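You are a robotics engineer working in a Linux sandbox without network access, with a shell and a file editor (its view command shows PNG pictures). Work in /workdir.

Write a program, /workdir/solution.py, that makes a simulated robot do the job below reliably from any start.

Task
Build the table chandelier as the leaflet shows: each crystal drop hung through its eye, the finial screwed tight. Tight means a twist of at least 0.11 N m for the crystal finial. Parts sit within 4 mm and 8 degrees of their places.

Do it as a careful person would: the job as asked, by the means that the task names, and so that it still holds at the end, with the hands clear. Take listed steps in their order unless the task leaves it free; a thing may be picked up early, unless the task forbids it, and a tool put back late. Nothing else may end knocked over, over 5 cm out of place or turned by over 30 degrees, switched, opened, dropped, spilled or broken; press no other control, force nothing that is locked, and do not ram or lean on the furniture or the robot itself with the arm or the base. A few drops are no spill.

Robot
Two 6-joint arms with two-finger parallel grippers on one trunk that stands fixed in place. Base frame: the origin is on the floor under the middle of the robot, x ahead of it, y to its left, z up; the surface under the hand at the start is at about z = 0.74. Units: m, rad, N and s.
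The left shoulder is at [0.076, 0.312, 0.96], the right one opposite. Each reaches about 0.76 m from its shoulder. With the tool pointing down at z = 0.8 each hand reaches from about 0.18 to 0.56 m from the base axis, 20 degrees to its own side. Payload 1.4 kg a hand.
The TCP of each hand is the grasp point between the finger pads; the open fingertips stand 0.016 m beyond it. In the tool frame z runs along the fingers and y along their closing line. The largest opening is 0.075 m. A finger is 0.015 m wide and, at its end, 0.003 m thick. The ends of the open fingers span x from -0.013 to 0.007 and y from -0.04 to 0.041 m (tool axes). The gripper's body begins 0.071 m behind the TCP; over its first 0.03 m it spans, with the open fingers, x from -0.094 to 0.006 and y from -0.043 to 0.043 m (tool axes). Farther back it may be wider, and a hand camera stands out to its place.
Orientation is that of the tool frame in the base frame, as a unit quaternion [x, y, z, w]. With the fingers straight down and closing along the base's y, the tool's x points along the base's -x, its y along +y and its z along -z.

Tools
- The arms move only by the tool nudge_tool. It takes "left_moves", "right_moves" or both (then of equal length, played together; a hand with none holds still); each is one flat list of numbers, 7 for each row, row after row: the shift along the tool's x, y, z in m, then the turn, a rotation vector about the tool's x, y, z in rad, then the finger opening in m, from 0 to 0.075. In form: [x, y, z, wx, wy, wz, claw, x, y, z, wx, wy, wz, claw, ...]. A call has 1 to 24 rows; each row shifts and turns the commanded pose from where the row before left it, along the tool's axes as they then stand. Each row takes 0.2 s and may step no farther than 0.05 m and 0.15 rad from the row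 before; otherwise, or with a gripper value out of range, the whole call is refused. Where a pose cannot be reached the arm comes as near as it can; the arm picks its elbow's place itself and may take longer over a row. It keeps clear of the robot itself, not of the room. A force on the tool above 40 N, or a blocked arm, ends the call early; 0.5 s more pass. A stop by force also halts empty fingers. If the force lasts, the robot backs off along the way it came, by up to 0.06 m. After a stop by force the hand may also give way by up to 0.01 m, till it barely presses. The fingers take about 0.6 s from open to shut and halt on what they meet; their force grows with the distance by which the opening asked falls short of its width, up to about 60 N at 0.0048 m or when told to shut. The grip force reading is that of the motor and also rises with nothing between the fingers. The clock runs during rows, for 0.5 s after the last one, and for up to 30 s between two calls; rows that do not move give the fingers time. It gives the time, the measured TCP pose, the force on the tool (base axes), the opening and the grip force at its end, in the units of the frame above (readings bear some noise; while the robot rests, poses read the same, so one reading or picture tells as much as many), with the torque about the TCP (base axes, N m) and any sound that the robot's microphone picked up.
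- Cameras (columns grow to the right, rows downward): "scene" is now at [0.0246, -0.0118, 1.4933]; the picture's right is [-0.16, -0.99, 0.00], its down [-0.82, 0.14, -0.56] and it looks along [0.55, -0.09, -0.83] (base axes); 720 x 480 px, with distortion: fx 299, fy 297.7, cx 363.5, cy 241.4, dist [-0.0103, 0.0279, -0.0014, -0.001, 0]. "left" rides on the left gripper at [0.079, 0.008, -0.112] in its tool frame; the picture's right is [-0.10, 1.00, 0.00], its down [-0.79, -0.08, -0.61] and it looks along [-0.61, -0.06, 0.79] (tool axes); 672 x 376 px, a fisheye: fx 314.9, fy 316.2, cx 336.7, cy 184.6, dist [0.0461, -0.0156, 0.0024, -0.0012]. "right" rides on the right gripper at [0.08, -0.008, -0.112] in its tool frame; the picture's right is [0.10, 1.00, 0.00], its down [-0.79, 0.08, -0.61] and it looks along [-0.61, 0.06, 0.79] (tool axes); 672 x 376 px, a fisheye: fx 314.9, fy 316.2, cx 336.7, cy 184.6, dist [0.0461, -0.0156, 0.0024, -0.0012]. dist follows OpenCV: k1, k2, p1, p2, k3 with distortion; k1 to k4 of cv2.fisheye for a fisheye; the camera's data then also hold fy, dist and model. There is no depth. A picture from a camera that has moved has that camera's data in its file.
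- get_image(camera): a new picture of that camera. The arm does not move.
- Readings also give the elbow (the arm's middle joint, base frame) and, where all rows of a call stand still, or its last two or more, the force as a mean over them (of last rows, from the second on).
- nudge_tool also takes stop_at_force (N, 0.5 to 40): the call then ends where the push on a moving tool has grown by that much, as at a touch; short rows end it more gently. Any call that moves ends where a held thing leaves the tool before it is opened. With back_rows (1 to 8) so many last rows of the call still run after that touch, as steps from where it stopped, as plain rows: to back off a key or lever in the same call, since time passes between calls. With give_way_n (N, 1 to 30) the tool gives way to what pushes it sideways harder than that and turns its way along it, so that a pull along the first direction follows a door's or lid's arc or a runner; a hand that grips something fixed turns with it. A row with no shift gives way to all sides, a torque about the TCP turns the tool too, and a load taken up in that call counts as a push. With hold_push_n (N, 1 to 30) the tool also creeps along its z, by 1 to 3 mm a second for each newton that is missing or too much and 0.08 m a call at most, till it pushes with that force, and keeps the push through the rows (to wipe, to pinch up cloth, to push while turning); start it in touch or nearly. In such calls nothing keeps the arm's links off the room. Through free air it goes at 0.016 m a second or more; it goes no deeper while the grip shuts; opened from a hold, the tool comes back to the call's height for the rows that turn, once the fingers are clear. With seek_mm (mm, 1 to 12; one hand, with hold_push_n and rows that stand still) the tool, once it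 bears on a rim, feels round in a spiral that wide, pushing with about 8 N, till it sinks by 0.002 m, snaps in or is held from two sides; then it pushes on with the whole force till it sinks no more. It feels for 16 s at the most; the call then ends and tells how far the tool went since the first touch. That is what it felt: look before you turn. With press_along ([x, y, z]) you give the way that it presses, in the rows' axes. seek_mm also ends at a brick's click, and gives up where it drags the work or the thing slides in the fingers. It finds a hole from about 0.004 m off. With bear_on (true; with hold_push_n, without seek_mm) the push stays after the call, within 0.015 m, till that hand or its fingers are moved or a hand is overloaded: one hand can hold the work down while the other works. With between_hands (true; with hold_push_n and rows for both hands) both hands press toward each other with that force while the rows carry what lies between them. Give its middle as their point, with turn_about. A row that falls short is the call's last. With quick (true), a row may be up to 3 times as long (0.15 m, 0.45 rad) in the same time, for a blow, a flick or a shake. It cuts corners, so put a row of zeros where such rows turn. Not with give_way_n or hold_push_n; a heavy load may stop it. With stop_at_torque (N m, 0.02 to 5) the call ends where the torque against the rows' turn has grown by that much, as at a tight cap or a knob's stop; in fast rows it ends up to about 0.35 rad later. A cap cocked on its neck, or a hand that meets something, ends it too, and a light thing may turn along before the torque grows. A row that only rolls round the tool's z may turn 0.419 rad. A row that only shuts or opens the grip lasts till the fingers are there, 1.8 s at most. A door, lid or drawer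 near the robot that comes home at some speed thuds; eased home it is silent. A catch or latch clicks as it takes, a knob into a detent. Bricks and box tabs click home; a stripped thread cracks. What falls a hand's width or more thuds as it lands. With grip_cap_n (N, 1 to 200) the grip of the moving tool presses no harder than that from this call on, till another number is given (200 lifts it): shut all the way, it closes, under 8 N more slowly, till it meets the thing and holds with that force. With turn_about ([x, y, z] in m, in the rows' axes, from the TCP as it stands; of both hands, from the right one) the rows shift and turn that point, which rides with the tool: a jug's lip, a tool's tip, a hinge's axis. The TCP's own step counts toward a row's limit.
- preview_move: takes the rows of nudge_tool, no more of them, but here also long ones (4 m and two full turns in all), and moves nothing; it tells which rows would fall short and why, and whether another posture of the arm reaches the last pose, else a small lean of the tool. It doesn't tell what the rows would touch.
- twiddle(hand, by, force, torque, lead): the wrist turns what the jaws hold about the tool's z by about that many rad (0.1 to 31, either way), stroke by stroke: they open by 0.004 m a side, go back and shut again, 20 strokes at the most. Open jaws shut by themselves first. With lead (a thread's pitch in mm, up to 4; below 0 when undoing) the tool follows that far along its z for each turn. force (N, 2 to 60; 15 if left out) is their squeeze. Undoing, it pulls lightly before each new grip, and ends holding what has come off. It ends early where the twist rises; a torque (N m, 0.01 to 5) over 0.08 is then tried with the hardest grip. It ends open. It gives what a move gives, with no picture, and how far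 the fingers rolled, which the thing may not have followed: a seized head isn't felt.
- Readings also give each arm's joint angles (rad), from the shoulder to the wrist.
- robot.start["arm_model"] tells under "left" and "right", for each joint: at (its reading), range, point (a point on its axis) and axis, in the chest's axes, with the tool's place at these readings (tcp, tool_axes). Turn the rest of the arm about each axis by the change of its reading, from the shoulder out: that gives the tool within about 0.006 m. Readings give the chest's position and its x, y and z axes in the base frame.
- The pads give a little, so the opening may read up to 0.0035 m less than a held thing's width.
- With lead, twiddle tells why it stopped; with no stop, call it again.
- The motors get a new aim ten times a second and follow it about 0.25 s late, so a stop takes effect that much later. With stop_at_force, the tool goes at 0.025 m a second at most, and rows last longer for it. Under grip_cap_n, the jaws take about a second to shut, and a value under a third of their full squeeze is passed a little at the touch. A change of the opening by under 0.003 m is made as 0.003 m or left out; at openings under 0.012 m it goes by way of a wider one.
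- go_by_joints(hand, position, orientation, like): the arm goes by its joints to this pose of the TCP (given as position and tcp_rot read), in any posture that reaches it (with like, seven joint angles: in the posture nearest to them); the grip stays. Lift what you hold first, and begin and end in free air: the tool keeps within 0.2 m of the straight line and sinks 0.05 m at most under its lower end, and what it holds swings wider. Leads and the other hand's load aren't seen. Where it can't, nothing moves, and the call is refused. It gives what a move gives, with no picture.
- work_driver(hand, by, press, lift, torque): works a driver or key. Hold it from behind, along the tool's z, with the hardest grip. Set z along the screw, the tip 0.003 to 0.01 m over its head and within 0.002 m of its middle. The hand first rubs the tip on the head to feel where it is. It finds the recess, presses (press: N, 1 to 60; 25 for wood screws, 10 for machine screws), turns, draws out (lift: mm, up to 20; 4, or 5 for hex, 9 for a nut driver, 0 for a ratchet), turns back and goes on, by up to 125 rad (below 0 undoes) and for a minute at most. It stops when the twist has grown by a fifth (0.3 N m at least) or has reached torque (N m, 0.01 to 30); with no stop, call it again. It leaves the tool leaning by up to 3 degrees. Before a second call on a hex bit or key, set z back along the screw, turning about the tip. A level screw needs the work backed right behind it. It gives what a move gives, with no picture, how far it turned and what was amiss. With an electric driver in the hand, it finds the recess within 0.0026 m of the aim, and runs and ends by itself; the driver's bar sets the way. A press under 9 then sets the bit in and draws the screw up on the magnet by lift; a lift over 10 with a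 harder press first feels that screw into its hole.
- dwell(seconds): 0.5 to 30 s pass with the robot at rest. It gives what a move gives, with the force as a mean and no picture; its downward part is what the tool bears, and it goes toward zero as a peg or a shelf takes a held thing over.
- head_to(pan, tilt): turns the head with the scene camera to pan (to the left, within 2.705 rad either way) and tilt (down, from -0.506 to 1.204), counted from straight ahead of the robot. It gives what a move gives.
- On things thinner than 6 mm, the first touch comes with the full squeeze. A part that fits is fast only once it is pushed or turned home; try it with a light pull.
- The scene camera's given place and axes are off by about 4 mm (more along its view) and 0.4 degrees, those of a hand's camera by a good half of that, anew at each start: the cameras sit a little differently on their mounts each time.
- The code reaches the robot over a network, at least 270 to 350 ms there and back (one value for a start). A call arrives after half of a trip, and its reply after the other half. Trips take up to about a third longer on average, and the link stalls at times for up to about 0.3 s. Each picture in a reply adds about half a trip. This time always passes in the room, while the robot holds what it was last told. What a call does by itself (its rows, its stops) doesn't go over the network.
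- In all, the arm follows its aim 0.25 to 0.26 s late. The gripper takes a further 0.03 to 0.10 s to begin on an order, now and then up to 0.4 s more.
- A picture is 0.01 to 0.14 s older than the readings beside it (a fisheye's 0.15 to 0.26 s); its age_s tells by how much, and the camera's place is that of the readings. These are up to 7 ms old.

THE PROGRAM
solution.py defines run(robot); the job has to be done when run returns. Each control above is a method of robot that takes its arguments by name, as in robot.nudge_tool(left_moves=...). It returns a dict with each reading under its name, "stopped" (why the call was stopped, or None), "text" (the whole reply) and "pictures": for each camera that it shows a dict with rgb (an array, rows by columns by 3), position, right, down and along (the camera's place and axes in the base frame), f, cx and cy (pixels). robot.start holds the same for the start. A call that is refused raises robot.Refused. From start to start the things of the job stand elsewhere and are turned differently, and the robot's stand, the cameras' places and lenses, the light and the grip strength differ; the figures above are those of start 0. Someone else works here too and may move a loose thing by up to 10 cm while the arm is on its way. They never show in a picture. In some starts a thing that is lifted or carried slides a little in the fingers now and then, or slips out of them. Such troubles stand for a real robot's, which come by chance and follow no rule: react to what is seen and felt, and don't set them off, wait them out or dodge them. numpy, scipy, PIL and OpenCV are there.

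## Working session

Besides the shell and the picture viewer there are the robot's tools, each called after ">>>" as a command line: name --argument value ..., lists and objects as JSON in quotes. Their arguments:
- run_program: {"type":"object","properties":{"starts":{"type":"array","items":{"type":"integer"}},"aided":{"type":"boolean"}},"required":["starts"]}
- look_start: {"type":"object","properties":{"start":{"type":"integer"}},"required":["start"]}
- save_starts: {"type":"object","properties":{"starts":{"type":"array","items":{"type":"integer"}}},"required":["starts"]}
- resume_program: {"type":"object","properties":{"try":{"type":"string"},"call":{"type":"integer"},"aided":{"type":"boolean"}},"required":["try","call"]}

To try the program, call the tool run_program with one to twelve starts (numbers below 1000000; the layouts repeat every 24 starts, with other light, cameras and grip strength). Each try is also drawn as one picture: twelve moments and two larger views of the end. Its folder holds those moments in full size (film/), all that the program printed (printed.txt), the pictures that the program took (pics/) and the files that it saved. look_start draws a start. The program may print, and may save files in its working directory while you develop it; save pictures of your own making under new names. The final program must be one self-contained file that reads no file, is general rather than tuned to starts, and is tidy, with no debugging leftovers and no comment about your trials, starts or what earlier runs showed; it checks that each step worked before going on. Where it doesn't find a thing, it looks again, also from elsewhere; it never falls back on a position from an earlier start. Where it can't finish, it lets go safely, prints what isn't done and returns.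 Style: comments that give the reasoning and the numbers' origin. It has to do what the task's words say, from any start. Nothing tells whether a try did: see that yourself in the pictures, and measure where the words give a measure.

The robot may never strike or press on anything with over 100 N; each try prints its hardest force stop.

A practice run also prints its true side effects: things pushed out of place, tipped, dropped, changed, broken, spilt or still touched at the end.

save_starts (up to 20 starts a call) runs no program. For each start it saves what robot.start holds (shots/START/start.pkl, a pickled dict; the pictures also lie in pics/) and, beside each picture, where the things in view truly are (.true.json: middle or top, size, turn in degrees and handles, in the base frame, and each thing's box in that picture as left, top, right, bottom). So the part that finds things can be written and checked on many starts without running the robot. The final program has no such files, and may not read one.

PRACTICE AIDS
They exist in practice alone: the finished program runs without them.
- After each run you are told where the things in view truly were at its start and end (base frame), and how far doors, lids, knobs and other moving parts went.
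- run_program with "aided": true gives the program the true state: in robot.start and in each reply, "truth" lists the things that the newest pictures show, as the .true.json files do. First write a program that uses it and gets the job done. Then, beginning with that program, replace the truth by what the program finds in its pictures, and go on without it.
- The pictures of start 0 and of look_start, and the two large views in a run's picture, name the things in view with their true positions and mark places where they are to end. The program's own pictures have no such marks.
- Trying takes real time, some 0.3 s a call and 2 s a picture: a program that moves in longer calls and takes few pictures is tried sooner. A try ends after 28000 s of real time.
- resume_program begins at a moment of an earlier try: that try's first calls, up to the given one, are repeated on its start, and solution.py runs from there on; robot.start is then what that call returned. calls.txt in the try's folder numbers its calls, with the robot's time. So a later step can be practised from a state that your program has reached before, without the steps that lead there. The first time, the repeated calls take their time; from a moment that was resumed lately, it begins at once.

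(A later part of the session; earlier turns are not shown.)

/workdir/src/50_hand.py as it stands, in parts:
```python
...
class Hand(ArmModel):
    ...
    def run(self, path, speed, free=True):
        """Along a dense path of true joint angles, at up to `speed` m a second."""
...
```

View /workdir/view/last.png

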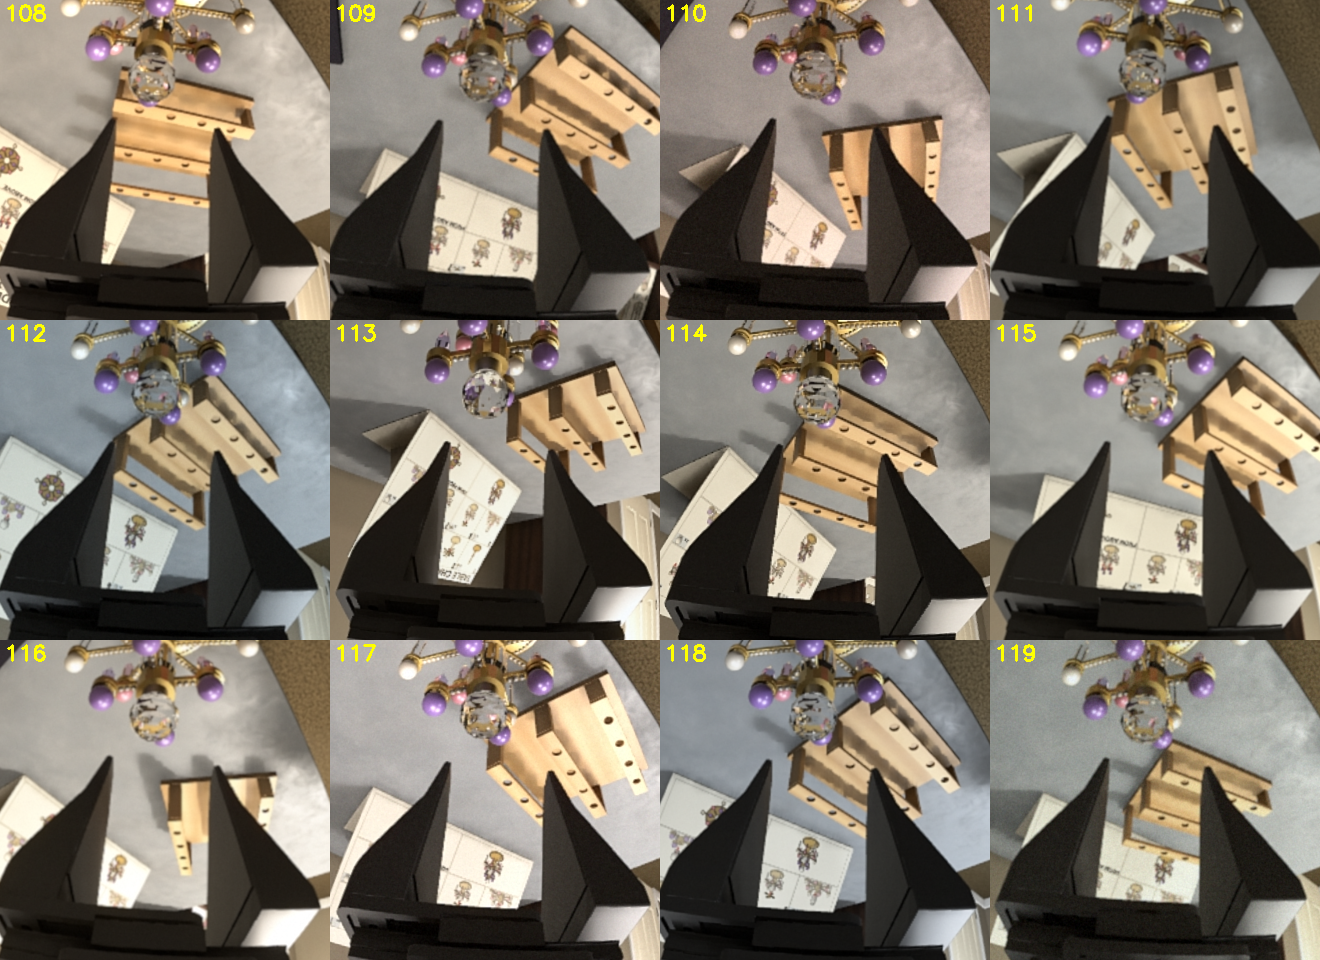

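```bash
cd /workdir && ls runs/037_start112/pics | grep png | sed -n 94,108p | tr '\n' ' '; sed -n 40,54p runs/037_start110/calls.txt | tr '\n' ';'; python - <<'EOF'
import cv2, numpy as np, os, re
def get(run,n):
    im=cv2.imread(f'/workdir/runs/{run}/pics/{n}')
    im=cv2.resize(im,(448,251)) if 'scene' not in n else cv2.resize(im[100:380,130:630],(448,251))
    cv2.putText(im,run[-3:]+' '+n[:-4],(4,18),cv2.FONT_HERSHEY_SIMPLEX,.6,(0,255,255),2); return im
ps=sorted(p for p in os.listdir('/workdir/runs/037_start112/pics') if p.endswith('png'))
k=ps.index('395_scene.png')
ts=[get('037_start110',n) for n in ('052_right.png','056_right.png','071_right.png')]+[get('037_start112',n) for n in ps[k-2:k+4]]
cv2.imwrite('/workdir/view/a.png',np.vstack([np.hstack(ts[i:i+3]) for i in range(0,len(ts),3)]))
EOF
```

```text
363_right.png 366_right.png 368_right.png 379_right.png 383_right.png 385_right.png 388_right.png 395_scene.png 398_right.png 400_right.png 402_right.png 405_right.png 407_right.png 409_right.png 411_right.png 40 99.7 s get_image;41 101.8 s nudge_tool;42 104.8 s nudge_tool;43 105.1 s get_image;44 107.2 s nudge_tool;45 109.0 s nudge_tool;46 110.7 s nudge_tool;47 114.9 s nudge_tool;48 116.0 s go_by_joints;49 117.1 s go_by_joints;50 118.2 s nudge_tool;51 119.3 s nudge_tool;52 120.5 s nudge_tool;53 123.6 s nudge_tool;54 127.7 s nudge_tool;
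```

View /workdir/view/a.png

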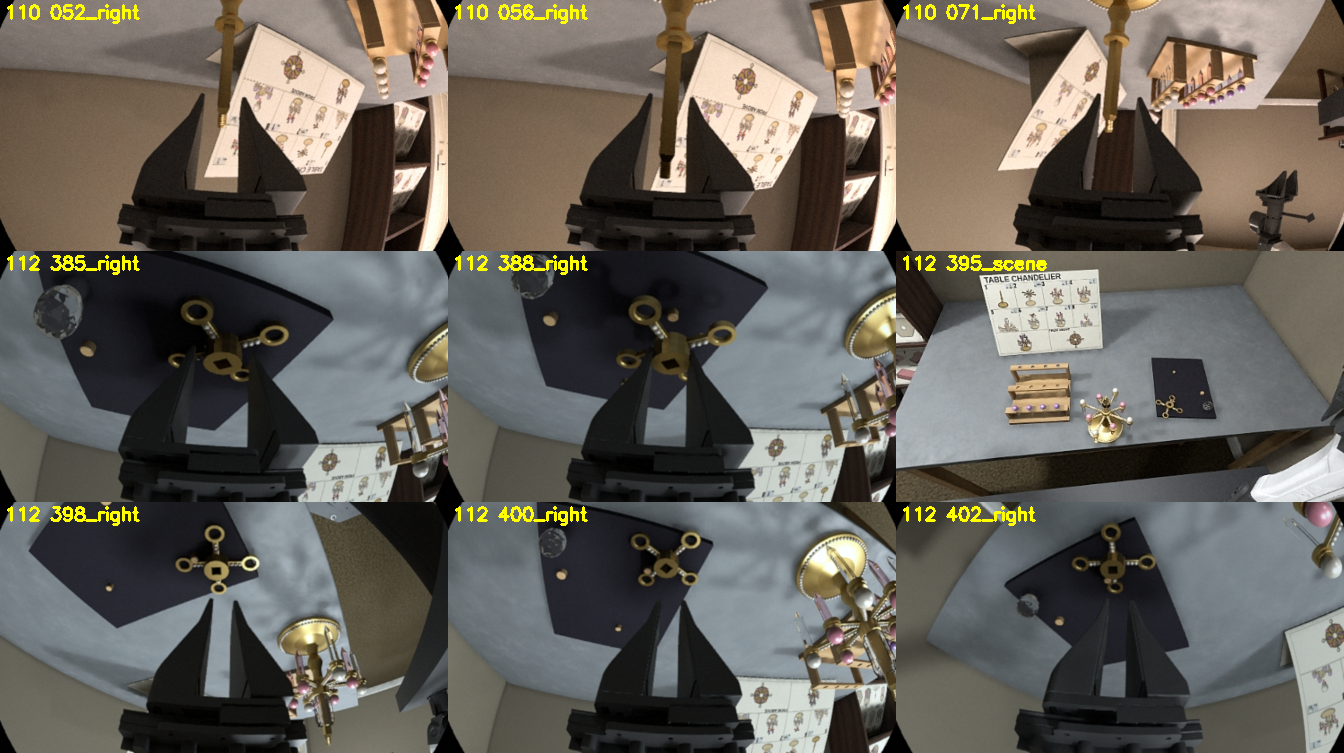

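```bash
cd /workdir && md5sum solution.py runs/036_start96/solution.py runs/037_start119/solution.py; python -m pyflakes solution.py; grep -n -i -E "\b(trial|try [0-9]|start [0-9]|earlier run|debug|todo|fixme|truth|pickle|imwrite|imread)\b|open\(" solution.py; rm -f solution_clean_036.py; grep -h Trouble runs/036_*/printed.txt runs/037_*/printed.txt | cut -c1-140 | sort | uniq -c; grep -l Trouble runs/036_*/printed.txt runs/037_*/printed.txt | wc -l; grep -h -c "The chandelier is built" runs/036_*/printed.txt runs/037_*/printed.txt | paste -sd+ | bc
```

```text
3f534b2016e68cb37d14cfaed69ac055  solution.py
3f534b2016e68cb37d14cfaed69ac055  runs/036_start96/solution.py
3f534b2016e68cb37d14cfaed69ac055  runs/037_start119/solution.py
      1 Trouble with the clear drop: the clear drop does not go down
      1 Trouble with the finial: a pose is out of the right arm's reach
      1 Trouble with the finial: the fingers missed the finial
      1 Trouble with the large star: the fingers missed the foot
      1 Trouble with the large star: the foot slides in the fingers
      1 Trouble with the large star: the large star does not go down
      1 Trouble with the large star: the right arm was stopped: stopped in row 13 (right hand): the arm was blocked; the commanded pose is now the m
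      1 Trouble with the small star: the right arm was stopped: stopped in row 6 (right hand): the held thing left the tool; the commanded pose is n
      1 Trouble with the small star: the small star does not go down
      1 Trouble with the spacer: the spacer does not go down
9
python3.13: No module named pyflakes
bash: bc: command not found
```

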